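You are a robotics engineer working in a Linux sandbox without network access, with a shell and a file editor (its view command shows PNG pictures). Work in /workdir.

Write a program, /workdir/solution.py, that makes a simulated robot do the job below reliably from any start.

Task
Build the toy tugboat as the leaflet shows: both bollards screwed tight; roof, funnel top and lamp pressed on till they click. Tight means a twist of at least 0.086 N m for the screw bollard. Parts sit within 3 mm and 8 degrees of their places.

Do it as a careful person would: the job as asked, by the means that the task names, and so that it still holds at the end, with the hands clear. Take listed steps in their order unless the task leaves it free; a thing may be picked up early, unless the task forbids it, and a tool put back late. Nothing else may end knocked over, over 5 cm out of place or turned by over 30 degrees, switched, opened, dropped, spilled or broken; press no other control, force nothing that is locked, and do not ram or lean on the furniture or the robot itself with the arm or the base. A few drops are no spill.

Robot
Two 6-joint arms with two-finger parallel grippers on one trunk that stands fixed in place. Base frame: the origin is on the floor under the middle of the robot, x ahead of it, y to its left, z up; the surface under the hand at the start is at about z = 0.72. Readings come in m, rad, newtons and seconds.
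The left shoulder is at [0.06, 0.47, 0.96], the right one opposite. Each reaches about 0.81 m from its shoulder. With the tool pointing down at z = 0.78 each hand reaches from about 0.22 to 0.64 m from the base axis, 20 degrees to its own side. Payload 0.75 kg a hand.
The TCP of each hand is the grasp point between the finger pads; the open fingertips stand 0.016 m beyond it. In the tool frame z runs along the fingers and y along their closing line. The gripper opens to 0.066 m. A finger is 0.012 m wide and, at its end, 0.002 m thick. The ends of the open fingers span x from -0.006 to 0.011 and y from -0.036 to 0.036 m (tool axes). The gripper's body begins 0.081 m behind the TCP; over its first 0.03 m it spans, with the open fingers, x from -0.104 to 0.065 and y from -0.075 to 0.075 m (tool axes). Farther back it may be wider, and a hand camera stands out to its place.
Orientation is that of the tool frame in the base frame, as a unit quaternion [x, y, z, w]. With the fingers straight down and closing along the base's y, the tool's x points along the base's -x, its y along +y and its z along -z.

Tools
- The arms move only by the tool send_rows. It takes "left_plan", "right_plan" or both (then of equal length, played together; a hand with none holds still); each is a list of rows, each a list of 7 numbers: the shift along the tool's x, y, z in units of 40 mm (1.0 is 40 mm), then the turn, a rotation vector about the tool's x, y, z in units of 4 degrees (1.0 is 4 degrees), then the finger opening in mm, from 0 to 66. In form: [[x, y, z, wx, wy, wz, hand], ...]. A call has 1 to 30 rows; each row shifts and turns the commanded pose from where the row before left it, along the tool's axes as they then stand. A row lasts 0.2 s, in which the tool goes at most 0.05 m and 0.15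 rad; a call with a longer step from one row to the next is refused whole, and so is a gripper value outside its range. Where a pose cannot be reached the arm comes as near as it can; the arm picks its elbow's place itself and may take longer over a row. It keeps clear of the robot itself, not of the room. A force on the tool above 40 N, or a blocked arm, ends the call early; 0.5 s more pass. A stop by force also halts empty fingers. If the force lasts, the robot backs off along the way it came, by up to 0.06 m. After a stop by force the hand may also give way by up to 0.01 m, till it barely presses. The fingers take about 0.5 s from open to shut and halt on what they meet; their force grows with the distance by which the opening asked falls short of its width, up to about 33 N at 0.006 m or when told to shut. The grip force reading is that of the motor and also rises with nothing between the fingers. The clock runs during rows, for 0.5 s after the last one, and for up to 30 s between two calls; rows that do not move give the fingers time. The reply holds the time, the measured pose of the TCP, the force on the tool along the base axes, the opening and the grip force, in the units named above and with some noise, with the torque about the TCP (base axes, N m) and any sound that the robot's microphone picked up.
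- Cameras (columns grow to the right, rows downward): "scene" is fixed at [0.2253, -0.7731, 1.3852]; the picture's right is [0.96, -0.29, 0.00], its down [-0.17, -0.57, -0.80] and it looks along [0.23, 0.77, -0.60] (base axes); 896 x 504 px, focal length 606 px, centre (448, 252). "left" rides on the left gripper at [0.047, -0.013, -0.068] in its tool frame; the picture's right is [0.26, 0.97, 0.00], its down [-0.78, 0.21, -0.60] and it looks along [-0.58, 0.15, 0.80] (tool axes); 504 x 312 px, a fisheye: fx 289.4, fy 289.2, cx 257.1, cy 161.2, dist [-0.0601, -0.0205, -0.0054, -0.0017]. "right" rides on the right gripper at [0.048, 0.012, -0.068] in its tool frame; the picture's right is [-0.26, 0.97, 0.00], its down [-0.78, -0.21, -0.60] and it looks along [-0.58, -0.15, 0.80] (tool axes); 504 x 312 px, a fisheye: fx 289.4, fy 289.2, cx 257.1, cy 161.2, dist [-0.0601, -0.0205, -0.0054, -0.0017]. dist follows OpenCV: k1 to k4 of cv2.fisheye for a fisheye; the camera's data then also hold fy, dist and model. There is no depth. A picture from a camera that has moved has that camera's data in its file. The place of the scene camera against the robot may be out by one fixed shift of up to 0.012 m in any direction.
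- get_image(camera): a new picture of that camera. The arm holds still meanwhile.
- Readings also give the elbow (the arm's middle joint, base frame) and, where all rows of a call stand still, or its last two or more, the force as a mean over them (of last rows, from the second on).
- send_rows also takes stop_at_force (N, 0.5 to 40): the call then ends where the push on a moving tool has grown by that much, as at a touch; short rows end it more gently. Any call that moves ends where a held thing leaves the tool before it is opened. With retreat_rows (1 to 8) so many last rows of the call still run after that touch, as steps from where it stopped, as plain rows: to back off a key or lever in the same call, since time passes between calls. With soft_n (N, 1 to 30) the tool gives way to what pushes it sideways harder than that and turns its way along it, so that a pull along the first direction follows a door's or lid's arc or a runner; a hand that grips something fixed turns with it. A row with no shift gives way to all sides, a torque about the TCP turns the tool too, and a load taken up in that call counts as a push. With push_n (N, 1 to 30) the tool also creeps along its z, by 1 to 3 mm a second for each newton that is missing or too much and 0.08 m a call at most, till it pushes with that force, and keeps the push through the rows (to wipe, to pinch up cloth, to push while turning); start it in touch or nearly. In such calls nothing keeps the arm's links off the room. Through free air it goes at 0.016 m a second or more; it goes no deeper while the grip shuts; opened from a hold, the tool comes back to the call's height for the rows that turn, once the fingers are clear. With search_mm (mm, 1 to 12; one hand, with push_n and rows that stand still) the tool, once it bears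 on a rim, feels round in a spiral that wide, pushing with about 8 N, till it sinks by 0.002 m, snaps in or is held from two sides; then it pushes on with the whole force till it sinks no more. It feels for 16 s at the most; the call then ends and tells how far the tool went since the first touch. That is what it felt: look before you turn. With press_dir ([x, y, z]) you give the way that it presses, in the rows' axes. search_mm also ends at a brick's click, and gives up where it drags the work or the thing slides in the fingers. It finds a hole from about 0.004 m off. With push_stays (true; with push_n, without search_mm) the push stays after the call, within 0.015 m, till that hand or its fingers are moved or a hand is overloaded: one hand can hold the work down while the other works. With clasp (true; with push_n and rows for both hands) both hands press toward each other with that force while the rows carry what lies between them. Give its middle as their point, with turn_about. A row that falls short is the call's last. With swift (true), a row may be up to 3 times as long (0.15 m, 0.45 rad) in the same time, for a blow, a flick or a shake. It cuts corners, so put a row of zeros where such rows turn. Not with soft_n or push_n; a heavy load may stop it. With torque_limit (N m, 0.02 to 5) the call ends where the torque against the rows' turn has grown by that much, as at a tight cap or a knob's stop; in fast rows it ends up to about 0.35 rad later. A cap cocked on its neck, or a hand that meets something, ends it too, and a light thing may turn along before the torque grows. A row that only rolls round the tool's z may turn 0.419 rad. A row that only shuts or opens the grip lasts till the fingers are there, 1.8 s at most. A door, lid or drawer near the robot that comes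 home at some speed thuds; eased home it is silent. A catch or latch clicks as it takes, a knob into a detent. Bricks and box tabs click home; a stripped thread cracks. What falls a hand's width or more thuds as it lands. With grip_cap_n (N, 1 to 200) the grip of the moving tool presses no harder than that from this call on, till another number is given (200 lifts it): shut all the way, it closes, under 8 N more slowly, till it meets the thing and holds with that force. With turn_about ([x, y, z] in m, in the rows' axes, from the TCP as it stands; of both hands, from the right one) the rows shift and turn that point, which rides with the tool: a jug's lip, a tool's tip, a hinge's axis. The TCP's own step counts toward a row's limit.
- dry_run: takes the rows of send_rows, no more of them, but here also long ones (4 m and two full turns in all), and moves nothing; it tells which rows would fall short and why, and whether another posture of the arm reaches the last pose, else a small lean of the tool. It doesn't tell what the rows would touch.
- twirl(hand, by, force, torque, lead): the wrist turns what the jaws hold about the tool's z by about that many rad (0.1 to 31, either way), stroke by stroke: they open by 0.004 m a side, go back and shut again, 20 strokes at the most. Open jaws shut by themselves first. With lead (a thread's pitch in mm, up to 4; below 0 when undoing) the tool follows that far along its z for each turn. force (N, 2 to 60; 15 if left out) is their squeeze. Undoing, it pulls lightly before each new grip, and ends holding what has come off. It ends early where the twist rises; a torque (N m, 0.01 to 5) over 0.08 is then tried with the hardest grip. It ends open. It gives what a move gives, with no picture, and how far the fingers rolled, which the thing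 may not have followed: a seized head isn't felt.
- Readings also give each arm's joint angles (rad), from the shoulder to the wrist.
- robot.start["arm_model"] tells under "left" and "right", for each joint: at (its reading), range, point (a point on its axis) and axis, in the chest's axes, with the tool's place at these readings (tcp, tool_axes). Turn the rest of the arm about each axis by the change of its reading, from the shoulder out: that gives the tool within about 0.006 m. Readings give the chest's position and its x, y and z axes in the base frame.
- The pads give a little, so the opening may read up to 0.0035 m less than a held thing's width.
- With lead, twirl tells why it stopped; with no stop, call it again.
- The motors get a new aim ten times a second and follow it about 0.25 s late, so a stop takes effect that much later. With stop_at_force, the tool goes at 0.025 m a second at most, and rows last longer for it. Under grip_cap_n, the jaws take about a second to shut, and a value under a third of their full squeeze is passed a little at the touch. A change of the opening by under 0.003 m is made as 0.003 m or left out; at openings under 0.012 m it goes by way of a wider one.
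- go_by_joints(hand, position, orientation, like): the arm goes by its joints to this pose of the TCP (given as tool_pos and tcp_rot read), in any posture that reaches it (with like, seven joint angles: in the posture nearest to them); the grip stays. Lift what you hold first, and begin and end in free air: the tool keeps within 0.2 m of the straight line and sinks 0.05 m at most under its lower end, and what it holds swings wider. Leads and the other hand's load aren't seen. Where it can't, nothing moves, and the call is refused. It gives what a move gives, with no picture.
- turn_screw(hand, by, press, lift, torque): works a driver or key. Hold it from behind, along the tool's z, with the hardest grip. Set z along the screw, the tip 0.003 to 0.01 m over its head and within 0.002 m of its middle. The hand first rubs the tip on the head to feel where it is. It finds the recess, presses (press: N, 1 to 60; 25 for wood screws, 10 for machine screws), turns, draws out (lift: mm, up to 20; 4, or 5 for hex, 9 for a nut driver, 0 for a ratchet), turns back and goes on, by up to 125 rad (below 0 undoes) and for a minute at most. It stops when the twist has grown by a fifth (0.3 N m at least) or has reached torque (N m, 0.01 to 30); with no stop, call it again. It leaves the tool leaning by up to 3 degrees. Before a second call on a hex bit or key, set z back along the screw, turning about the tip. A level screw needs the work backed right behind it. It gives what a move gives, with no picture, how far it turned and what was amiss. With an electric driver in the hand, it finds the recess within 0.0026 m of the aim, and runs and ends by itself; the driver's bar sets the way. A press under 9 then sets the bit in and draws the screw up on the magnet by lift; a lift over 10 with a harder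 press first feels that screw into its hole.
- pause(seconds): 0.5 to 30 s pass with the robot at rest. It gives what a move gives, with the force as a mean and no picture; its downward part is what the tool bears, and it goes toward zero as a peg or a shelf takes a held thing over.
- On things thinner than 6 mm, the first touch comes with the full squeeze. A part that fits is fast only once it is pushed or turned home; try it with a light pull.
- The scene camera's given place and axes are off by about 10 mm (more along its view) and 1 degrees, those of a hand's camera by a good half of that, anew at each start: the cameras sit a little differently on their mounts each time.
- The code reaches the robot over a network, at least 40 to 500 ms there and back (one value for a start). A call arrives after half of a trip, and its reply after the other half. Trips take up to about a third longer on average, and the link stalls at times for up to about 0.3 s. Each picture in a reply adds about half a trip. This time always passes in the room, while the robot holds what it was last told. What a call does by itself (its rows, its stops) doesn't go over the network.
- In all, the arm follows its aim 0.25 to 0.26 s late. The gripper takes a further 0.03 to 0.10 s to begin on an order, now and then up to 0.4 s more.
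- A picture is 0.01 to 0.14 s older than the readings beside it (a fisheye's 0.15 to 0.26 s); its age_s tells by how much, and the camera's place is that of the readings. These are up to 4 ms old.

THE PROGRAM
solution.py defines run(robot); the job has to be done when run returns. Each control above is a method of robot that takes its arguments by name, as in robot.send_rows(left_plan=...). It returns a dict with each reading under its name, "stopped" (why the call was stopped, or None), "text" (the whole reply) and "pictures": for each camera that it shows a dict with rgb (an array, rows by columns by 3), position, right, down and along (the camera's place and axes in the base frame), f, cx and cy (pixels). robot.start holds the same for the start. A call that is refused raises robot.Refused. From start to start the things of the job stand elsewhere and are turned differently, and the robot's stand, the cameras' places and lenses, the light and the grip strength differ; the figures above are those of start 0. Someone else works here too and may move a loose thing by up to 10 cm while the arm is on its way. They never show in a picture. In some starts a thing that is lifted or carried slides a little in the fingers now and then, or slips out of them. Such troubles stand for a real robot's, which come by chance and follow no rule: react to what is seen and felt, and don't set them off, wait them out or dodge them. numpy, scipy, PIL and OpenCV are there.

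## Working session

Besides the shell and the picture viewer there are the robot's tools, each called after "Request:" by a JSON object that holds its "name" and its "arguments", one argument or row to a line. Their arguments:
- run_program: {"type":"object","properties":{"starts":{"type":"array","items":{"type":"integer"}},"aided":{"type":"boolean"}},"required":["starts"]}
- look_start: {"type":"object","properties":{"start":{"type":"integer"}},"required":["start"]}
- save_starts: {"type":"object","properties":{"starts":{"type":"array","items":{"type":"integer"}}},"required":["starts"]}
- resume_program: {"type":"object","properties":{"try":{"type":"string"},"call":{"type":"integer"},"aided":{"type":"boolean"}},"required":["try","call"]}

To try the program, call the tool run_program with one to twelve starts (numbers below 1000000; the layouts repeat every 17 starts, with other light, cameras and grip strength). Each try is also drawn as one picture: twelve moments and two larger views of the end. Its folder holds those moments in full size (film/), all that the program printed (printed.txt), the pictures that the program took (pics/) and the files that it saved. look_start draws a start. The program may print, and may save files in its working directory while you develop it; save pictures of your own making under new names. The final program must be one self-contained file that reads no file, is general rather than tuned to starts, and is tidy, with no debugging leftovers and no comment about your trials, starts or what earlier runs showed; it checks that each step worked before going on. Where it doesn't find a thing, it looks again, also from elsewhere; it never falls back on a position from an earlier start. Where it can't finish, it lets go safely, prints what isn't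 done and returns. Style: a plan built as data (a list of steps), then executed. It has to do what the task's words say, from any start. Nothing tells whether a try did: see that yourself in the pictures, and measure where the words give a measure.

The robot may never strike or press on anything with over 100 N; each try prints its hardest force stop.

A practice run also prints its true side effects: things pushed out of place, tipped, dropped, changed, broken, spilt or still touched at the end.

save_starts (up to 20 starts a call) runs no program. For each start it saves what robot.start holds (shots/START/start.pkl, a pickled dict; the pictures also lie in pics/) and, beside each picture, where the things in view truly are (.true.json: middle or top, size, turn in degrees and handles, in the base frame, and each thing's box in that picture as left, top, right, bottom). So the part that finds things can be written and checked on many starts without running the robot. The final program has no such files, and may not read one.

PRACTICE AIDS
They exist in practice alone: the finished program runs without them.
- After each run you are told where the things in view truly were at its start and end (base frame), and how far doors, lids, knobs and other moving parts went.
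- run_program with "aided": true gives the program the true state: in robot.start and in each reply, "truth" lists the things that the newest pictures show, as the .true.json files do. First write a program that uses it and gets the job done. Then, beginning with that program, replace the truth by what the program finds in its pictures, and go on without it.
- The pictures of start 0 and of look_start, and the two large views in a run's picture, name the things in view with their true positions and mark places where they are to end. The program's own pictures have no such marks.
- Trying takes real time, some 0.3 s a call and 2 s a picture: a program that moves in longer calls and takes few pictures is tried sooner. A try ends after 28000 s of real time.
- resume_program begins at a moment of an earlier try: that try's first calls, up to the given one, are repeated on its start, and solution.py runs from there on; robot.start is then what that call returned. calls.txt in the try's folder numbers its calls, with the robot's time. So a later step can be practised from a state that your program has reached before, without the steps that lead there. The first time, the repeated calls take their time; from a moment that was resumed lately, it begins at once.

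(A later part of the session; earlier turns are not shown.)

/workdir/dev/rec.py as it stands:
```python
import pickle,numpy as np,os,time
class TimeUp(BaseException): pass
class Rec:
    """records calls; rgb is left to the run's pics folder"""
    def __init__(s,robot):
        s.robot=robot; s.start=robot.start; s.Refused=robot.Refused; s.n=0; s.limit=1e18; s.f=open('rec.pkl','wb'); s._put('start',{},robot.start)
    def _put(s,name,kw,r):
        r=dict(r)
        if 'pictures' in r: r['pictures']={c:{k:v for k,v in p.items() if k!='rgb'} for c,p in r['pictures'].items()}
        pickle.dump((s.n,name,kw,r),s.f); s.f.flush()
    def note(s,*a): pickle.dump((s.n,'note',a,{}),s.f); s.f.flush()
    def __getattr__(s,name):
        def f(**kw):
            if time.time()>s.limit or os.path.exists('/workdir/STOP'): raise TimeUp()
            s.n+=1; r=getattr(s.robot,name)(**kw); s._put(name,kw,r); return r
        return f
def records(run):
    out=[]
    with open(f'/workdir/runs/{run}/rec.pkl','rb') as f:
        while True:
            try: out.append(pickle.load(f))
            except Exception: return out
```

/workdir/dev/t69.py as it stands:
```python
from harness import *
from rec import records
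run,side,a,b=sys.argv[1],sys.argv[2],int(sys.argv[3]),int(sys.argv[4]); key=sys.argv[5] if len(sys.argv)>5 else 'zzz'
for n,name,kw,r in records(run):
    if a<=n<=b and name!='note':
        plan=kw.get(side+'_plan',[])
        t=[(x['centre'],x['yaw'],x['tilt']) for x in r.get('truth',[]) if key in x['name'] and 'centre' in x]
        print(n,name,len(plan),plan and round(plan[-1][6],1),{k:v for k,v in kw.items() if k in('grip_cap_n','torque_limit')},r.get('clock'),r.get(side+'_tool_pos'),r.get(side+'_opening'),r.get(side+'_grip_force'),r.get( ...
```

```bash
cd /workdir; for s in 107 327; do echo == $s; awk '/STEP aft bollard/,/STEP fore bollard/' runs/041_start$s/log.txt | grep -v "in hand\|steer\|slid\|  look" | cut -c1-150; done; echo == 309;  awk '/STEP fore bollard/,/STEP port barrel/' runs/041_start309/log.txt | grep -v "in hand\|steer\|slid\|  look" | cut -c1-150
```

```text
== 107
 244 STEP aft bollard
 244 bollard left tilt 15.00 toll 0.68 
 253   gripped 24.30 25.10 0.83 0.53
 255   low route 13 [65.6 93.1 93.2 93.2 94.4 110.6 112.9]
 267   put True 7.28 0.30
 269   opened 41.10 41.30 [-0.4 1.2 -2.7]
 271   sits? [113.7 114.7 115.4] 0.41 7.22 0.25 None/boat/[0.2 2.1 -0.1] o0271
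 276   screw right 18 10.00 [-0.4 -0.2 7.0 0.3 -0.2 119.9] to go 35.32
 280     stroke 17 to go 33.11 False 0.06 [1.4 -0.8] 24.30 [-5.5 -6.5 1.5]  None
 286     stroke 17 to go 30.90 False 0.03 [0.9 -0.2] 24.30 [-5.9 -5.9 3.0]  None
 292     stroke 17 to go 28.69 False 0.03 [0.2 -0.2] 24.60 [-4.8 -6.4 2.4]  None
 298     stroke 17 to go 26.48 False 0.05 [1.2 -0.2] 24.60 [-3.8 -5.2 1.6]  None
 304     stroke 17 to go 24.27 False 0.03 [1.4 -0.3] 24.30 [-1.7 -2.1 1.0]  None
 310       stop the right arm was stopped: stopped in row 3 (right hand): the torque grew by the amount asked; the commanded pose is now the measured 
 310     stroke 2 to go 24.01 True -0.07 [3.4 -0.0] 22.80 [-4.0 -3.7 -1.5]  None
 317     stroke 3 to go 23.62 False 0.16 [0.6 0.3] 23.40 [4.5 3.8 0.1] TEST None
 323     stroke 3 to go 23.23 False 0.08 [0.5 0.1] 23.40 [3.5 5.7 -3.2] TEST None
 329       stop the right arm was stopped: stopped in row 3 (right hand): the torque grew by the amount asked; the commanded pose is now the measured 
 329     stroke 2 to go 22.97 True -0.05 [2.5 0.4] 23.10 [-4.1 -2.1 -1.9]  None
 336     stroke 3 to go 22.58 False 0.13 [1.4 -0.1] 23.40 [5.2 4.9 -1.6] TEST None
 343     stroke 3 to go 22.19 False 0.16 [0.5 0.2] 23.40 [6.8 6.7 -1.8] TEST None
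 350     stroke 3 to go 21.80 False 0.24 [0.6 0.1] 23.10 [6.0 6.0 -2.2] TEST None
 355   sits? [117.7 117.2 117.8] 0.50 4.15 0.63 None/boat/[-0.8 -0.4 0.3] o0355
 359   sits? [121.8 120.7 121.0] 0.42 4.35 0.47 None/boat/[-0.9 -0.9 0.1] o0359
 359 !! setback aft bollard the bollard is not right down
 360 STEP aft bollard
 363   sits? [116.3 116.5 116.5] 1.24 3.80 0.05 None/boat/[-1.0 -1.1 0.0] o0363
 366   screw right 19 10.00 [-0.6 0.3 4.4 0.1 0.3 0.1] to go 21.93
 370     stroke 18 to go 19.59 False 0.08 [1.7 -0.6] 24.30 [-3.3 -5.1 2.9]  None
 376     stroke 18 to go 17.25 False 0.02 [0.4 -0.6] 24.60 [-3.2 -3.5 0.5]  None
 383     stroke 18 to go 14.91 False 0.06 [1.3 -0.5] 24.30 [-5.7 -5.9 1.7]  None
 389     stroke 18 to go 12.57 False 0.03 [0.8 -0.5] 24.60 [-2.7 -4.6 1.0]  None
 395     stroke 18 to go 10.23 False 0.05 [1.0 -0.4] 24.00 [-3.6 -4.7 1.9]  None
 402       stop the right arm was stopped: stopped in row 9 (right hand): the torque grew by the amount asked; the commanded pose is now the measured 
 402     stroke 7 to go 9.32 True -0.07 [1.4 0.3] 24.60 [-1.2 -2.2 -1.8]  None
 409     stroke 3 to go 8.93 False 0.06 [1.3 0.1] 24.30 [4.1 3.9 -0.7] TEST None
 416     stroke 18 to go 6.59 False 0.11 [0.7 -0.0] 24.00 [-2.6 -4.3 2.3]  None
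 423     stroke 18 to go 4.25 False 0.02 [1.0 0.2] 24.60 [-2.3 -3.3 1.0]  None
 431       stop the right arm was stopped: stopped in row 17 (right hand): the torque grew by the amount asked; the commanded pose is now the measured
 431     stroke 15 to go 2.30 True 0.01 [0.8 0.2] 24.00 [1.9 2.4 5.2]  None
 438     stroke 3 to go 1.91 False -0.00 [0.7 0.6] 24.30 [3.4 5.3 -3.2] TEST None
 445     stroke 18 to go -0.43 False 0.03 [1.5 0.5] 24.60 [-2.9 -2.8 0.8]  None
 452       stop the right arm was stopped: stopped in row 15 (right hand): the torque grew by the amount asked; the commanded pose is now the measured
 452     stroke 14 to go -2.25 True -0.12 [0.8 -0.3] 24.30 [-0.7 -1.0 1.3]  None
 459     stroke 3 to go -2.64 False 0.22 [0.9 0.5] 24.30 [4.4 5.0 -0.6] TEST None
 464   sits? [110.1 108.7 111.0] 0.27 -0.06 0.41 None/boat/[-1.8 -1.3 0.2] o0464
 464 time aft bollard 805 real 1446 cpu 76
 464 == saved aft bollard
 464 STEP fore bollard
== 327
 162 STEP aft bollard
 162 bollard left tilt 10.00 toll 0.56 
 169   gripped 0.00 25.10 1.62 -0.22
 169 !! setback aft bollard the fingers did not close on the bollard
 172 STEP aft bollard
 184   seek [507.6 363.9 743.0] [bollard] o0184 o0184 o0184
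 184   found bollard 1.33 [466.7 326.2 738.0] 0.00
 184 bollard left tilt 10.00 toll 0.56 
 191   gripped 24.10 25.10 1.28 0.14
 193   low route 15 [55.1 55.1 77.5 88.8 91.6 109.6 110.2 112.8]
 208   put True 7.58 0.63
 210   opened 41.10 41.10 [-0.5 0.5 -1.5]
 212   sits? [113.0 113.5 112.9] 0.23 7.05 0.21 None/boat/[-0.8 0.5 0.1] o0212
 215   screw left 21 10.00 [-0.3 0.1 7.2 0.3 0.1 -0.0] to go 36.19
 220     stroke 20 to go 33.59 False 0.02 [0.2 -0.8] 24.80 [-4.6 2.9 2.0]  None
 226     stroke 20 to go 30.99 False 0.03 [0.4 -0.8] 24.40 [-6.2 2.8 2.4]  None
 232     stroke 20 to go 28.39 False -0.00 [0.6 -0.6] 24.40 [-5.2 4.0 2.6]  None
 239     stroke 20 to go 25.79 False 0.05 [0.1 -1.0] 24.40 [-6.2 3.2 1.7]  None
 245     stroke 20 to go 23.19 False 0.04 [0.4 -0.7] 24.10 [-4.9 3.4 2.5]  None
 251       stop the left arm was stopped: stopped in row 3 (left hand): the torque grew by the amount asked; the commanded pose is now the measured on
 251     stroke 0 to go 23.19 True -0.00 [1.7 0.3] 22.90 [-4.6 3.0 -1.5]  None
 257     stroke 3 to go 22.80 False 0.16 [0.5 0.3] 23.30 [6.0 -5.0 -2.0] TEST None
 264     stroke 3 to go 22.41 False 0.23 [1.8 0.9] 22.90 [5.1 -4.4 -0.8] TEST None
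 269   sits? [116.9 115.7 115.7] 0.38 4.33 0.45 None/boat/[-1.0 0.9 -0.7] o0269
 273   sits? [120.0 119.6 119.5] 0.47 4.45 0.29 None/boat/[-0.9 0.2 -1.0] o0273
 273 !! setback aft bollard the bollard is not right down
 274 STEP aft bollard
 277   sits? [120.8 118.1 121.0] 0.57 4.37 0.44 None/boat/[-0.9 0.1 -1.0] o0277
 280   screw left 21 10.00 [-0.0 0.3 4.6 -0.1 0.3 0.0] to go 22.89
 286     stroke 20 to go 20.29 False 0.00 [0.9 1.4] 24.80 [-5.7 4.1 2.9]  None
 292     stroke 20 to go 17.69 False 0.03 [1.2 -0.7] 24.80 [-0.5 0.9 3.5]  None
 298     stroke 20 to go 15.09 False 0.04 [1.2 -0.6] 24.80 [-5.4 3.8 1.0]  None
 304     stroke 20 to go 12.49 False 0.06 [1.4 -0.5] 24.40 [-4.5 2.1 0.8]  None
 310     stroke 20 to go 9.89 False 0.05 [0.9 -0.6] 24.40 [-4.5 2.6 1.0]  None
 316     stroke 20 to go 7.29 False 0.03 [1.6 -0.5] 24.40 [-5.6 3.1 1.3]  None
 322     stroke 20 to go 4.69 False 0.08 [1.4 -0.6] 24.40 [0.1 -0.2 1.3]  None
 328     stroke 20 to go 2.09 False 0.03 [1.3 -0.7] 24.40 [-7.4 4.2 1.7]  None
 334     stroke 20 to go -0.51 False 0.07 [1.6 -0.8] 24.40 [-4.1 2.2 0.0]  None
 340       stop the left arm was stopped: stopped in row 9 (left hand): the torque grew by the amount asked; the commanded pose is now the measured on
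 340     stroke 8 to go -1.55 True -0.21 [2.9 -0.0] 24.10 [-4.7 2.8 -1.4]  None
 346     stroke 3 to go -1.94 False 0.18 [1.1 0.6] 24.80 [4.9 -3.8 -3.1] TEST None
 351   sits? [114.4 114.5 113.7] 0.30 0.36 0.16 None/boat/[-0.9 1.4 -0.8] o0351
 351 time aft bollard 629 real 957 cpu 42
 351 == saved aft bollard
 351 STEP fore bollard
== 309
 274 STEP fore bollard
 274 bollard left tilt 40.00 toll 3.12 
 278 !! setback fore bollard the bollard is not where it was
 279 STEP fore bollard
 291   seek [608.3 198.1 743.0] [bollard] o0291 o0291 o0291
 291   found bollard 1.21 [586.5 255.4 738.0] 0.00
 291 bollard left tilt 35.00 toll 5.36 
 298   gripped 24.10 25.10 0.17 1.02
 300   low route 17 [67.8 75.4 96.3 104.4 107.3 109.3 109.6 109.6 113.0]
 311   put True 7.53 1.18
 313   opened 40.90 41.10 [-0.3 0.1 -3.5]
 315   sits? [49.8 105.8 106.2] 0.29 7.14 0.02 None/boat/[1.4 2.0 0.4] o0315
 320   screw right 21 10.00 [0.1 -0.1 6.6 -0.1 0.1 14.9] to go 32.96
 325     stroke 20 to go 30.36 False 0.02 [0.4 -0.2] 24.80 [-5.1 -4.5 1.6]  None
 331     stroke 20 to go 27.76 False 0.04 [0.8 -0.9] 24.80 [-6.1 -4.9 1.3]  None
 337     stroke 20 to go 25.16 False 0.03 [0.8 -0.7] 24.80 [-3.5 -4.5 0.5]  None
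 343     stroke 20 to go 22.56 False 0.06 [0.6 -0.2] 24.50 [-4.0 -4.5 1.1]  None
 349     stroke 20 to go 19.96 False 0.01 [1.3 -0.3] 24.50 [-4.4 -3.7 1.2]  None
 356     stroke 20 to go 17.36 False -0.00 [1.2 -0.7] 24.10 [-5.1 -6.0 2.0]  None
 362     stroke 20 to go 14.76 False 0.01 [1.2 -0.3] 24.10 [-5.5 -5.6 1.4]  None
 368       stop the right arm was stopped: stopped in row 11 (right hand): the torque grew by the amount asked; the commanded pose is now the measured
 368     stroke 9 to go 13.59 True -0.06 [0.9 0.5] 24.10 [0.9 0.5 -3.0]  None
 376     stroke 3 to go 13.20 False 0.09 [2.6 -0.1] 24.10 [2.0 1.3 -0.8] TEST None
 383       stop the right arm was stopped: stopped in row 11 (right hand): the torque grew by the amount asked; the commanded pose is now the measured
 383     stroke 9 to go 12.03 True -0.02 [2.1 0.5] 23.80 [0.7 0.1 2.2]  None
 390     stroke 3 to go 11.64 False 0.07 [1.3 -0.2] 24.10 [3.0 0.5 -0.1] TEST None
 397       stop the right arm was stopped: stopped in row 12 (right hand): the torque grew by the amount asked; the commanded pose is now the measured
 397     stroke 9 to go 10.47 True -0.08 [1.4 0.0] 24.10 [-0.2 0.9 2.1]  None
 404     stroke 3 to go 10.08 False 0.08 [1.2 -0.1] 24.10 [5.5 3.2 -1.9] TEST None
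 411       stop the right arm was stopped: stopped in row 3 (right hand): the torque grew by the amount asked; the commanded pose is now the measured 
 411     stroke 1 to go 9.95 True -0.02 [1.6 0.3] 24.10 [-5.0 -4.2 -1.6]  None
 417     stroke 3 to go 9.56 False 0.04 [1.4 -0.3] 24.10 [6.8 4.0 -2.3] TEST None
 425       stop the right arm was stopped: stopped in row 10 (right hand): the torque grew by the amount asked; the commanded pose is now the measured
 425     stroke 8 to go 8.52 True -0.01 [4.0 0.1] 24.10 [-3.6 -3.2 -1.9]  None
 433     stroke 3 to go 8.13 False 0.07 [2.4 0.3] 23.80 [4.4 1.6 -0.5] TEST None
 440       stop the right arm was stopped: stopped in row 4 (right hand): the torque grew by the amount asked; the commanded pose is now the measured 
 440     stroke 2 to go 7.87 True -0.02 [2.8 -0.1] 24.50 [-5.1 -4.2 -2.2]  None
 448     stroke 3 to go 7.48 False 0.09 [2.2 0.4] 24.10 [5.5 3.4 -0.6] TEST None
 455       stop the right arm was stopped: stopped in row 3 (right hand): the torque grew by the amount asked; the commanded pose is now the measured 
 455     stroke 0 to go 7.48 True -0.00 [1.5 0.1] 24.10 [-5.1 -5.0 -0.8]  None
 461     stroke 3 to go 7.09 False 0.02 [0.7 -0.1] 24.10 [5.0 4.1 -2.2] TEST None
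 469       stop the right arm was stopped: stopped in row 5 (right hand): the torque grew by the amount asked; the commanded pose is now the measured 
 469     stroke 3 to go 6.70 True -0.03 [3.3 0.3] 24.10 [-4.0 -3.3 -0.9]  None
 476     stroke 3 to go 6.31 False -0.00 [0.5 -0.1] 24.50 [5.2 4.7 -1.6] TEST None
 483       stop the right arm was stopped: stopped in row 6 (right hand): the torque grew by the amount asked; the commanded pose is now the measured 
 483     stroke 4 to go 5.79 True -0.03 [2.8 -0.1] 24.10 [-5.6 -4.0 -1.4]  None
 491     stroke 3 to go 5.40 False 0.06 [3.5 0.3] 24.10 [1.6 -0.7 0.2] TEST None
 497       stop the right arm was stopped: stopped in row 15 (right hand): the torque grew by the amount asked; the commanded pose is now the measured
 497     stroke 13 to go 3.71 True -0.02 [1.7 -0.2] 24.10 [1.1 0.5 4.8]  None
 505     stroke 3 to go 3.32 False 0.09 [1.7 0.5] 23.80 [1.6 0.5 1.6] TEST None
 512       stop the right arm was stopped: stopped in row 3 (right hand): the torque grew by the amount asked; the commanded pose is now the measured 
 512     stroke 1 to go 3.19 True -0.05 [1.2 0.6] 24.10 [-5.2 -3.5 -3.0]  None
 516 !! setback fore bollard the bollard did not come tight
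 518 STEP fore bollard
 522   sits? [111.9 106.8 112.5] 2.27 0.27 0.42 None/boat/[2.0 2.2 1.0] o0522
 525   sits? [110.8 110.4 110.0] 1.11 1.30 0.42 None/boat/[2.2 2.0 1.0] o0525
 528   screw right 18 10.00 [-0.9 -0.9 0.8 -0.2 -0.2 -0.0] to go 4.10
 536     stroke 17 to go 1.89 False 0.07 [1.5 1.5] 24.10 [-3.6 -4.0 1.7]  None
 542     stroke 17 to go -0.32 False 0.04 [0.2 -0.3] 24.50 [-5.2 -5.4 0.7]  None
 548     stroke 17 to go -2.53 False 0.05 [1.1 -0.3] 24.80 [-7.3 -6.8 2.1]  None
 554       stop the right arm was stopped: stopped in row 14 (right hand): the torque grew by the amount asked; the commanded pose is now the measured
 554     stroke 13 to go -4.22 True -0.16 [1.0 -0.7] 24.50 [2.1 1.8 3.9]  None
 560     stroke 3 to go -4.61 False 0.19 [1.3 0.0] 24.80 [5.5 4.5 -2.3] TEST None
 565   sits? [112.5 110.3 112.5] 0.89 -0.43 0.14 None/boat/[1.9 1.9 1.0] o0565
 565 time fore bollard 1098 real 2010 cpu 46
 565 == saved fore bollard
 565 STEP port barrel
```

```bash
cd /workdir/dev; grep -n -A6 "^BOLLARD\|^def bollard\|^PAD\|^def finger\|^FINGERS" ../src/parts.py | head -70; python3 t69.py 041_start327 left 236 268 | cut -c1-200; python3 t69.py 041_start107 right 300 352 | cut -c1-200
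```

```text
7:PAD = np.array([3.6, 0.0, 12.9]) * MM
8-TILTS = np.radians([*range(-130, -60, 10), *range(-60, 61, 5), *range(70, 131, 10)])
9-
10-
11-def spot(x=0.0, y=0.0, z=0.0, rot=None):
12-    return frame((x, y, z), rot)
13-
--
117:def finger_shape(side):
118-    """A finger in the tool's frame, with the hand shut."""
119-    rings = []
120-    for z, front in ((-81, 19.2), (-59, 19.1), (-57, 23.6), (-54, 25.8), (-51, 27.0), (-48, 27.1), (-45, 26.4),
121-                     (-42, 24.2), (-38, 19.3), (15.88, 8.55)):
122-        back = 15.8 - z
123-        low, inner, outer = -1.36 - 0.358 * min(back, 68), 0.1 * min(back, 73) - 0.05, 1.81 + 0.442 * back if z > -40 else 27.07
--
129:FINGERS = {side: finger_shape(side) for side in (-1, 1)}
130-
131-
132-class Pinch:
133-    """Where a part may be held: the point between the pads, the width there, and the headings of the closing line.
134-
135-    Without headings the part is held end to end."""
--
186:BOLLARD = Kind("bollard", Shape().turned([(8.5, 0), (8.5, 7.45), (12.57, 7.45), (12.57, 17.8), (8.6, 19), (2, 20)], "black"),
187-               ROUND, [Pinch((0, 0, 12.8), 25.1)], [ON_SIDE, OVER, rot_y(1.07)])
188-BARREL = Kind("barrel", Shape().turned([(9.7, z) for z in (0, 7.3, 9.9, 17.6, 20.2, 27.5)],
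189-                                       ["brown", "hoop", "brown", "hoop", "brown"]),
190-              ROUND, [Pinch((0, 0, 17), 19.4)], [ON_SIDE], True)
191-LIFE_RING = Kind("life ring", life_ring_shape(), ROUND, [Pinch((0, 0, 7.5), 32.0)], [ON_SIDE], True, hollow=8.0)
192-CABIN_BOX = Kind("cabin", cabin_shape(), 1, [Pinch((0, 0, 24), 55.7, (0, 180)), Pinch((POST, 0, 56), 11.5, ANY_WAY, 3.0)],
236 send_rows 22 35.1 {} 407.6 [0.5591, 0.1321, 0.8013] 0.0355 0.2 [-0.01, -0.06, -0.03]  []
237 send_rows 5 35.1 {} 409.2 [0.5598, 0.1307, 0.8] 0.0355 0.1 [-0.03, -0.04, 0.0]  []
238 send_rows 1 0.0 {'grip_cap_n': 20} 410.4 [0.5598, 0.1306, 0.8] 0.0244 19.2 [0.01, -0.02, 0.04]  []
239 send_rows 20 0.0 {'torque_limit': 0.13} 415.1 [0.5587, 0.129, 0.7984] 0.0244 19.6 [0.06, -0.01, 0.05]  []
240 send_rows 2 0.0 {} 416.1 [0.5587, 0.129, 0.7984] 0.0244 19.2 [-0.06, -0.08, 0.01]  []
241 send_rows 1 35.1 {} 416.9 [0.5582, 0.1294, 0.7967] 0.0352 0.0 [-0.05, 0.01, -0.02]  []
242 go_by_joints 0 [] {} 417.8 [0.5588, 0.1299, 0.7953] 0.0352 0.2 [0.04, 0.0, -0.01]  []
243 send_rows 22 35.1 {} 422.8 [0.5596, 0.1317, 0.7977] 0.0352 0.0 [-0.04, -0.01, -0.03]  []
244 send_rows 1 0.0 {'grip_cap_n': 20} 424.2 [0.5603, 0.1308, 0.7985] 0.0244 18.3 [0.05, 0.06, -0.04]  []
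245 send_rows 20 0.0 {'torque_limit': 0.13} 428.9 [0.5585, 0.1286, 0.7972] 0.0241 17.9 [-0.01, -0.1, 0.06]  []
246 send_rows 2 0.0 {} 429.9 [0.5588, 0.1285, 0.7971] 0.0241 18.1 [0.09, 0.11, 0.01]  []
247 send_rows 1 35.1 {} 430.7 [0.5591, 0.1286, 0.7959] 0.0352 0.1 [-0.03, 0.03, -0.01]  []
248 go_by_joints 0 [] {} 431.6 [0.5595, 0.1285, 0.7956] 0.0355 0.2 [0.05, 0.12, 0.01]  []
249 send_rows 22 35.1 {} 436.6 [0.559, 0.1305, 0.7961] 0.0352 0.1 [-0.03, -0.03, -0.03]  []
250 send_rows 1 0.0 {'grip_cap_n': 20} 438.0 [0.5594, 0.1301, 0.796] 0.0229 20.3 [-0.13, -0.06, -0.06]  []
251 send_rows 20 0.0 {'torque_limit': 0.13} 439.1 [0.5584, 0.1302, 0.7963] 0.0229 19.5 [-0.26, -0.06, -0.05]  []
252 send_rows 2 0.0 {} 440.1 [0.5601, 0.1302, 0.7962] 0.0229 19.7 [-0.06, 0.13, -0.04]  []
253 send_rows 1 35.1 {} 441.1 [0.5598, 0.128, 0.7993] 0.0352 0.1 [-0.02, -0.02, 0.02]  []
254 go_by_joints 0 [] {} 442.0 [0.5598, 0.1275, 0.7994] 0.0352 0.0 [0.05, 0.03, 0.01]  []
255 send_rows 2 35.1 {} 443.0 [0.5589, 0.1288, 0.7962] 0.0352 0.1 [0.04, 0.09, -0.04]  []
256 send_rows 1 0.0 {'grip_cap_n': 20} 444.4 [0.5593, 0.1296, 0.7958] 0.0233 19.4 [0.07, 0.25, -0.08]  []
257 send_rows 3 0.0 {} 445.7 [0.5602, 0.1292, 0.7963] 0.0233 19.9 [0.01, 0.18, 0.17]  []
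258 send_rows 2 0.0 {} 446.7 [0.5604, 0.1292, 0.7958] 0.0233 19.8 [0.14, 0.39, -0.08]  []
259 send_rows 1 35.1 {} 447.7 [0.5604, 0.1281, 0.796] 0.0352 0.0 [0.12, 0.16, 0.04]  []
260 go_by_joints 0 [] {} 448.6 [0.5605, 0.1278, 0.7971] 0.0352 0.1 [0.06, -0.01, 0.03]  []
261 send_rows 5 35.1 {} 450.2 [0.5623, 0.1332, 0.7961] 0.0352 0.0 [0.0, -0.01, -0.06]  []
262 send_rows 5 35.1 {} 451.8 [0.5599, 0.13, 0.7957] 0.0355 1.8 [0.14, 0.19, 0.04]  []
263 send_rows 1 0.0 {'grip_cap_n': 23} 453.8 [0.5595, 0.1295, 0.7958] 0.0229 20.0 [0.02, 0.25, 0.06]  []
264 send_rows 3 0.0 {} 455.0 [0.5616, 0.1286, 0.7969] 0.0229 19.3 [-0.27, 0.27, 0.2]  []
265 send_rows 2 0.0 {} 456.1 [0.5608, 0.129, 0.7963] 0.0229 19.6 [-0.13, 0.32, -0.06]  []
266 send_rows 1 35.1 {} 457.1 [0.559, 0.1261, 0.7964] 0.0348 0.1 [-0.03, 0.02, 0.04]  []
267 go_by_joints 0 [] {} 457.9 [0.5594, 0.1254, 0.7963] 0.0352 0.3 [0.06, 0.0, -0.01]  []
268 send_rows 7 35.1 {} 460.0 [0.5589, 0.1264, 0.8333] 0.0352 0.0 [0.0, -0.02, 0.0]  []
300 send_rows 1 35.1 {} 527.6 [0.4618, -0.0158, 0.7958] 0.0354 0.0 [0.06, 0.06, -0.01]  []
301 go_by_joints 0 [] {} 528.4 [0.4611, -0.0147, 0.797] 0.0354 0.1 [0.0, -0.01, -0.06]  []
302 send_rows 19 35.1 {} 532.8 [0.4598, -0.0157, 0.7956] 0.0354 0.1 [0.02, -0.02, -0.02]  []
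303 send_rows 1 0.0 {'grip_cap_n': 20} 533.9 [0.4606, -0.0155, 0.7952] 0.0243 17.4 [-0.07, 0.08, -0.03]  []
304 send_rows 17 0.0 {'torque_limit': 0.13} 538.3 [0.4625, -0.0145, 0.7984] 0.0243 17.7 [0.0, 0.05, 0.03]  []
305 send_rows 2 0.0 {} 539.3 [0.4625, -0.0145, 0.7985] 0.0243 17.7 [0.11, -0.13, -0.01]  []
306 send_rows 1 35.1 {} 540.2 [0.4612, -0.0147, 0.7955] 0.0351 0.0 [-0.02, 0.06, -0.03]  []
307 go_by_joints 0 [] {} 541.2 [0.4609, -0.0141, 0.7999] 0.0351 0.1 [0.0, -0.01, 0.02]  []
308 send_rows 19 35.1 {} 545.6 [0.4602, -0.016, 0.7927] 0.0351 0.0 [0.01, -0.02, -0.01]  []
309 send_rows 1 0.0 {'grip_cap_n': 20} 546.8 [0.4602, -0.0151, 0.7922] 0.0228 18.9 [-0.01, -0.13, -0.03]  []
310 send_rows 17 0.0 {'torque_limit': 0.13} 548.4 [0.4581, -0.0144, 0.7926] 0.0228 18.3 [0.03, -0.01, -0.07]  []
311 send_rows 2 0.0 {} 549.3 [0.458, -0.0145, 0.7929] 0.0228 18.1 [-0.1, -0.02, -0.03]  []
312 send_rows 1 35.1 {} 550.3 [0.4593, -0.0137, 0.7932] 0.0348 0.0 [0.0, 0.05, -0.03]  []
313 go_by_joints 0 [] {} 551.1 [0.4596, -0.0135, 0.7933] 0.0348 0.1 [-0.01, 0.0, -0.01]  []
314 send_rows 4 35.1 {} 552.4 [0.4582, -0.0123, 0.7921] 0.0348 0.4 [-0.02, -0.03, -0.02]  []
315 send_rows 5 35.1 {} 554.0 [0.4608, -0.0151, 0.7923] 0.0345 0.1 [0.01, -0.06, 0.0]  []
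316 send_rows 1 0.0 {'grip_cap_n': 20} 555.4 [0.461, -0.0146, 0.7922] 0.0234 19.2 [-0.1, -0.06, -0.02]  []
317 send_rows 3 0.0 {} 556.5 [0.461, -0.0141, 0.7929] 0.0234 18.5 [-0.11, 0.04, 0.16]  []
318 send_rows 2 0.0 {} 557.5 [0.4609, -0.0142, 0.7928] 0.0234 19.4 [0.0, -0.05, -0.09]  []
319 send_rows 1 35.1 {} 558.5 [0.4598, -0.0143, 0.7924] 0.0351 0.1 [0.0, 0.02, -0.1]  []
320 go_by_joints 0 [] {} 559.3 [0.4596, -0.0148, 0.7927] 0.0354 0.1 [-0.02, -0.01, -0.03]  []
321 send_rows 5 35.1 {} 560.8 [0.4611, -0.0141, 0.7924] 0.0354 0.1 [-0.02, 0.02, -0.08]  []
322 send_rows 1 0.0 {'grip_cap_n': 23} 562.0 [0.4614, -0.0145, 0.7923] 0.0231 20.4 [0.02, 0.04, -0.04]  []
323 send_rows 3 0.0 {} 563.3 [0.461, -0.014, 0.7929] 0.0234 18.8 [-0.14, -0.02, 0.07]  []
324 send_rows 2 0.0 {} 564.2 [0.4604, -0.0141, 0.7926] 0.0234 19.1 [-0.17, -0.01, -0.01]  []
325 send_rows 1 35.1 {} 565.2 [0.4606, -0.0147, 0.7925] 0.0354 0.0 [-0.1, 0.02, 0.02]  []
326 go_by_joints 0 [] {} 566.0 [0.4605, -0.015, 0.7925] 0.0354 0.4 [0.03, -0.05, 0.02]  []
327 send_rows 5 35.1 {} 567.6 [0.4594, -0.0137, 0.7923] 0.0354 0.0 [-0.06, 0.03, -0.02]  []
328 send_rows 1 0.0 {'grip_cap_n': 23} 569.3 [0.4608, -0.0142, 0.792] 0.0231 18.2 [0.12, -0.15, -0.02]  []
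329 send_rows 17 0.0 {'torque_limit': 0.13} 570.6 [0.4589, -0.0141, 0.7927] 0.0231 18.6 [0.04, -0.05, -0.06]  []
330 send_rows 2 0.0 {} 571.6 [0.4591, -0.0144, 0.7932] 0.0231 18.7 [0.12, -0.05, -0.01]  []
331 send_rows 1 35.1 {} 572.4 [0.4618, -0.0155, 0.7943] 0.0351 0.1 [-0.04, 0.05, 0.0]  []
332 go_by_joints 0 [] {} 573.2 [0.462, -0.0154, 0.7935] 0.0351 0.0 [-0.05, 0.0, -0.02]  []
333 send_rows 4 35.1 {} 574.5 [0.4595, -0.0129, 0.7924] 0.0351 0.0 [-0.01, -0.05, -0.01]  []
334 send_rows 5 35.1 {} 576.1 [0.4611, -0.0138, 0.7922] 0.0351 0.5 [-0.07, 0.1, 0.02]  []
335 send_rows 1 0.0 {'grip_cap_n': 23} 577.8 [0.4599, -0.0141, 0.7923] 0.0234 18.2 [0.04, -0.05, 0.0]  []
336 send_rows 3 0.0 {} 579.0 [0.4602, -0.0134, 0.7927] 0.0234 19.0 [-0.28, 0.06, 0.13]  []
337 send_rows 2 0.0 {} 579.9 [0.4596, -0.0136, 0.7926] 0.0234 18.9 [-0.27, 0.17, -0.01]  []
338 send_rows 1 35.1 {} 580.7 [0.4605, -0.0136, 0.7927] 0.0354 0.1 [0.01, 0.11, -0.03]  []
339 go_by_joints 0 [] {} 581.5 [0.46, -0.0142, 0.7927] 0.0354 0.0 [-0.03, -0.02, -0.01]  []
340 send_rows 5 35.1 {} 583.1 [0.459, -0.0135, 0.7923] 0.0354 0.0 [0.03, -0.07, -0.02]  []
341 send_rows 5 35.1 {} 584.6 [0.4624, -0.0143, 0.7922] 0.0357 1.0 [-0.12, 0.15, 0.01]  []
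342 send_rows 1 0.0 {'grip_cap_n': 26} 585.8 [0.4608, -0.0145, 0.7923] 0.0234 23.7 [0.06, 0.04, 0.03]  []
343 send_rows 3 0.0 {} 587.0 [0.461, -0.014, 0.793] 0.0234 24.7 [-0.34, 0.0, 0.15]  []
344 send_rows 2 0.0 {} 587.9 [0.4606, -0.0139, 0.7927] 0.0234 24.2 [-0.27, 0.2, 0.03]  []
345 send_rows 1 35.1 {} 588.9 [0.4605, -0.0149, 0.7928] 0.0354 0.0 [0.06, -0.01, -0.06]  []
346 go_by_joints 0 [] {} 589.7 [0.46, -0.0156, 0.7927] 0.0354 0.0 [0.02, 0.01, 0.04]  []
347 send_rows 5 35.1 {} 591.3 [0.4596, -0.0128, 0.7923] 0.0354 0.2 [0.01, 0.0, 0.0]  []
348 send_rows 5 35.1 {} 592.9 [0.4622, -0.0138, 0.7921] 0.0357 1.1 [-0.07, 0.06, 0.01]  []
349 send_rows 1 0.0 {'grip_cap_n': 29} 593.9 [0.4617, -0.0142, 0.7921] 0.0231 31.5 [-0.05, -0.04, 0.03]  []
350 send_rows 3 0.0 {} 595.1 [0.4621, -0.014, 0.7926] 0.0231 31.1 [-0.43, 0.0, 0.22]  []
351 send_rows 2 0.0 {} 596.0 [0.4609, -0.0142, 0.7927] 0.0231 30.8 [-0.01, 0.07, -0.07]  []
352 send_rows 1 35.1 {} 597.0 [0.4615, -0.0147, 0.7928] 0.0351 0.1 [0.02, 0.05, -0.06]  []
```

```bash
cd /workdir; awk '$1>=215 && $1<=268' runs/041_start327/log.txt | grep "steer\|stroke" | cut -c1-120; python3 dev/t69.py 041_start327 left 216 236 | cut -c1-120; echo; awk '$1>=276 && $1<=352' runs/041_start107/log.txt | grep "steer" | cut -c1-120
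```

```text
 217     steer 10.00 0.00 [-2.0 1.3 1.9] 2.36 owed 0.00 F [-4.8 4.4 0.4]
 218     steer 0.00 0.00 [0.9 0.1 -2.1] 0.89 owed 0.00 F [2.9 -1.9 0.4]
 220     stroke 20 to go 33.59 False 0.02 [0.2 -0.8] 24.80 [-4.6 2.9 2.0]  None
 226     stroke 20 to go 30.99 False 0.03 [0.4 -0.8] 24.40 [-6.2 2.8 2.4]  None
 232     stroke 20 to go 28.39 False -0.00 [0.6 -0.6] 24.40 [-5.2 4.0 2.6]  None
 237     steer 0.00 0.00 [-0.2 0.4 -9.9] 0.48 owed 0.00 F [-5.4 3.9 0.7]
 239     stroke 20 to go 25.79 False 0.05 [0.1 -1.0] 24.40 [-6.2 3.2 1.7]  None
 245     stroke 20 to go 23.19 False 0.04 [0.4 -0.7] 24.10 [-4.9 3.4 2.5]  None
 251     stroke 0 to go 23.19 True -0.00 [1.7 0.3] 22.90 [-4.6 3.0 -1.5]  None
 257     stroke 3 to go 22.80 False 0.16 [0.5 0.3] 23.30 [6.0 -5.0 -2.0] TEST None
 262     steer 0.00 0.00 [-0.1 -0.3 -13.1] 0.35 owed 0.00 F [3.3 -0.3 8.0]
 264     stroke 3 to go 22.41 False 0.23 [1.8 0.9] 22.90 [5.1 -4.4 -0.8] TEST None
216 send_rows 6 35.1 {} 362.1 [0.5602, 0.1305, 0.828] 0.0352 0.1 [0.01, 0.03, -0.04]  []
217 send_rows 5 35.1 {} 363.7 [0.5582, 0.1315, 0.8133] 0.0352 0.0 [-0.06, -0.03, 0.01]  []
218 send_rows 5 35.1 {} 365.5 [0.5609, 0.1304, 0.8094] 0.0352 0.0 [0.02, 0.0, 0.01]  []
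219 send_rows 1 0.0 {'grip_cap_n': 20} 367.0 [0.5598, 0.131, 0.8086] 0.0248 18.4 [0.08, 0.04, 0.04]  []
220 send_rows 20 0.0 {'torque_limit': 0.13} 371.6 [0.5588, 0.1291, 0.8072] 0.0248 18.4 [0.06, -0.09, 0.03]  []
221 send_rows 2 0.0 {} 372.6 [0.559, 0.129, 0.8071] 0.0248 18.0 [0.13, 0.09, -0.01]  []
222 send_rows 1 35.1 {} 373.6 [0.5571, 0.1302, 0.8019] 0.0348 0.1 [-0.02, -0.01, 0.0]  []
223 go_by_joints 0 [] {} 374.5 [0.5572, 0.1305, 0.7993] 0.0348 0.1 [-0.01, 0.08, 0.0]  []
224 send_rows 22 35.1 {} 379.5 [0.5597, 0.1317, 0.8055] 0.0348 0.0 [-0.01, 0.02, -0.05]  []
225 send_rows 1 0.0 {'grip_cap_n': 20} 380.8 [0.5603, 0.131, 0.8054] 0.0248 17.4 [0.0, 0.0, -0.05]  []
226 send_rows 20 0.0 {'torque_limit': 0.13} 385.8 [0.5586, 0.1285, 0.804] 0.0244 17.7 [-0.05, -0.15, 0.06]  []
227 send_rows 2 0.0 {} 386.8 [0.5588, 0.1284, 0.804] 0.0244 18.4 [0.04, 0.08, 0.02]  []
228 send_rows 1 35.1 {} 387.9 [0.5586, 0.129, 0.8014] 0.0348 0.1 [-0.02, 0.07, -0.03]  []
229 go_by_joints 0 [] {} 388.7 [0.5594, 0.1295, 0.8003] 0.0348 0.0 [-0.01, 0.03, 0.0]  []
230 send_rows 22 35.1 {} 393.8 [0.5587, 0.1316, 0.8033] 0.0348 0.0 [-0.02, -0.02, -0.03]  []
231 send_rows 1 0.0 {'grip_cap_n': 20} 395.0 [0.5593, 0.1305, 0.8031] 0.0244 18.5 [-0.03, 0.01, -0.04]  []
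232 send_rows 20 0.0 {'torque_limit': 0.13} 399.6 [0.5585, 0.1294, 0.8019] 0.0244 18.0 [-0.06, -0.17, 0.03]  []
233 send_rows 2 0.0 {} 400.6 [0.5587, 0.1293, 0.8018] 0.0244 18.5 [0.06, 0.06, -0.01]  []
234 send_rows 1 35.1 {} 401.7 [0.5566, 0.1312, 0.7981] 0.0355 0.1 [-0.05, 0.0, 0.04]  []
235 go_by_joints 0 [] {} 402.5 [0.5571, 0.1314, 0.7957] 0.0355 0.1 [-0.01, 0.0, 0.04]  []
236 send_rows 22 35.1 {} 407.6 [0.5591, 0.1321, 0.8013] 0.0355 0.2 [-0.01, -0.06, -0.03]  []

 278     steer 10.00 0.00 [-0.7 -0.9 2.0] 1.13 owed 0.00 F [-1.2 -1.5 0.0]
 315     steer 0.00 0.00 [-0.4 -0.7 -12.0] 0.79 owed 0.00 F [-5.4 -4.5 2.6]
 334     steer 0.00 0.00 [-0.1 0.7 -11.9] 0.68 owed 0.00 F [-2.5 -2.4 2.5]
 341     steer 0.00 0.00 [1.3 0.2 -11.8] 1.35 owed 0.00 F [2.3 1.7 7.3]
 348     steer 0.00 0.00 [1.1 0.7 -11.8] 1.26 owed 0.00 F [0.0 0.4 4.3]
```

```bash
cd /workdir; wc -l src/*; cat solution.py; grep -n "def \|^class " src/work.py
```

```text
      0 src/__pycache__
    309 src/arm.py
    287 src/bench.py
    258 src/geo.py
      6 src/head.txt
    185 src/job.py
    214 src/parts.py
    278 src/plan.py
    366 src/scene.py
    162 src/space.py
     37 src/steps.py
    183 src/vis.py
    433 src/work.py
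   2718 total
import sys; sys.path[:0]=['/workdir/dev']
from harness import *
def run(robot): dev_run(robot, limit=170)
17:class Hand:
20:    def __init__(self, bench):
26:    def load(self):
30:    def points(self):
34:    def aside(self):
38:    def height(self):
42:    def emptied(self):
45:    def find_in_hand(self, shot, spread, starts):
60:    def look(self, *doubtful, **options):
85:    def confirm(self, part, spread=NEARBY * (0.5, 0.5, 1, 1, 1, 0.3)):
97:    def face(self, part, *eyes):
108:    def sits(self, part, place, short, above=0.0):
126:    def clearance(self, goal, ground, least):
133:    def vantage(self, goal, ground, height):
144:    def opening_for(self, pose, width, ground):
150:    def approach(self, goal, least):
160:    def come_down(self, goal, marks, start, end):
165:    def steer(self, drop=0.0, circle=0.0, calm=False):
176:    def centre(self, within, times=3):
181:    def lower(self, height, give=5 * MM, stride=10 * MM, guided=-1.0, calm=False):
194:    def rise(self, least=25 * MM):
204:    def close_on(self, move):
227:    def take(self, move):
237:    def turn_back(self, part, seat):
251:    def grips(self):
254:    def bring(self, place, depth, marks, host=None):
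262:        def take_aim(spread=DRIFT / 2):
272:    def insert(self, step, take_aim):
291:    def press(self):
300:    def put(self, step, place, host):
324:    def let_go(self):
332:    def set_down(self, pose):
344:    def put_away(self):
357:    def recover(self):
373:    def push(self, part, stroke):
395:    def screw(self, part, seat):wc: src/__pycache__: Is a directory
```

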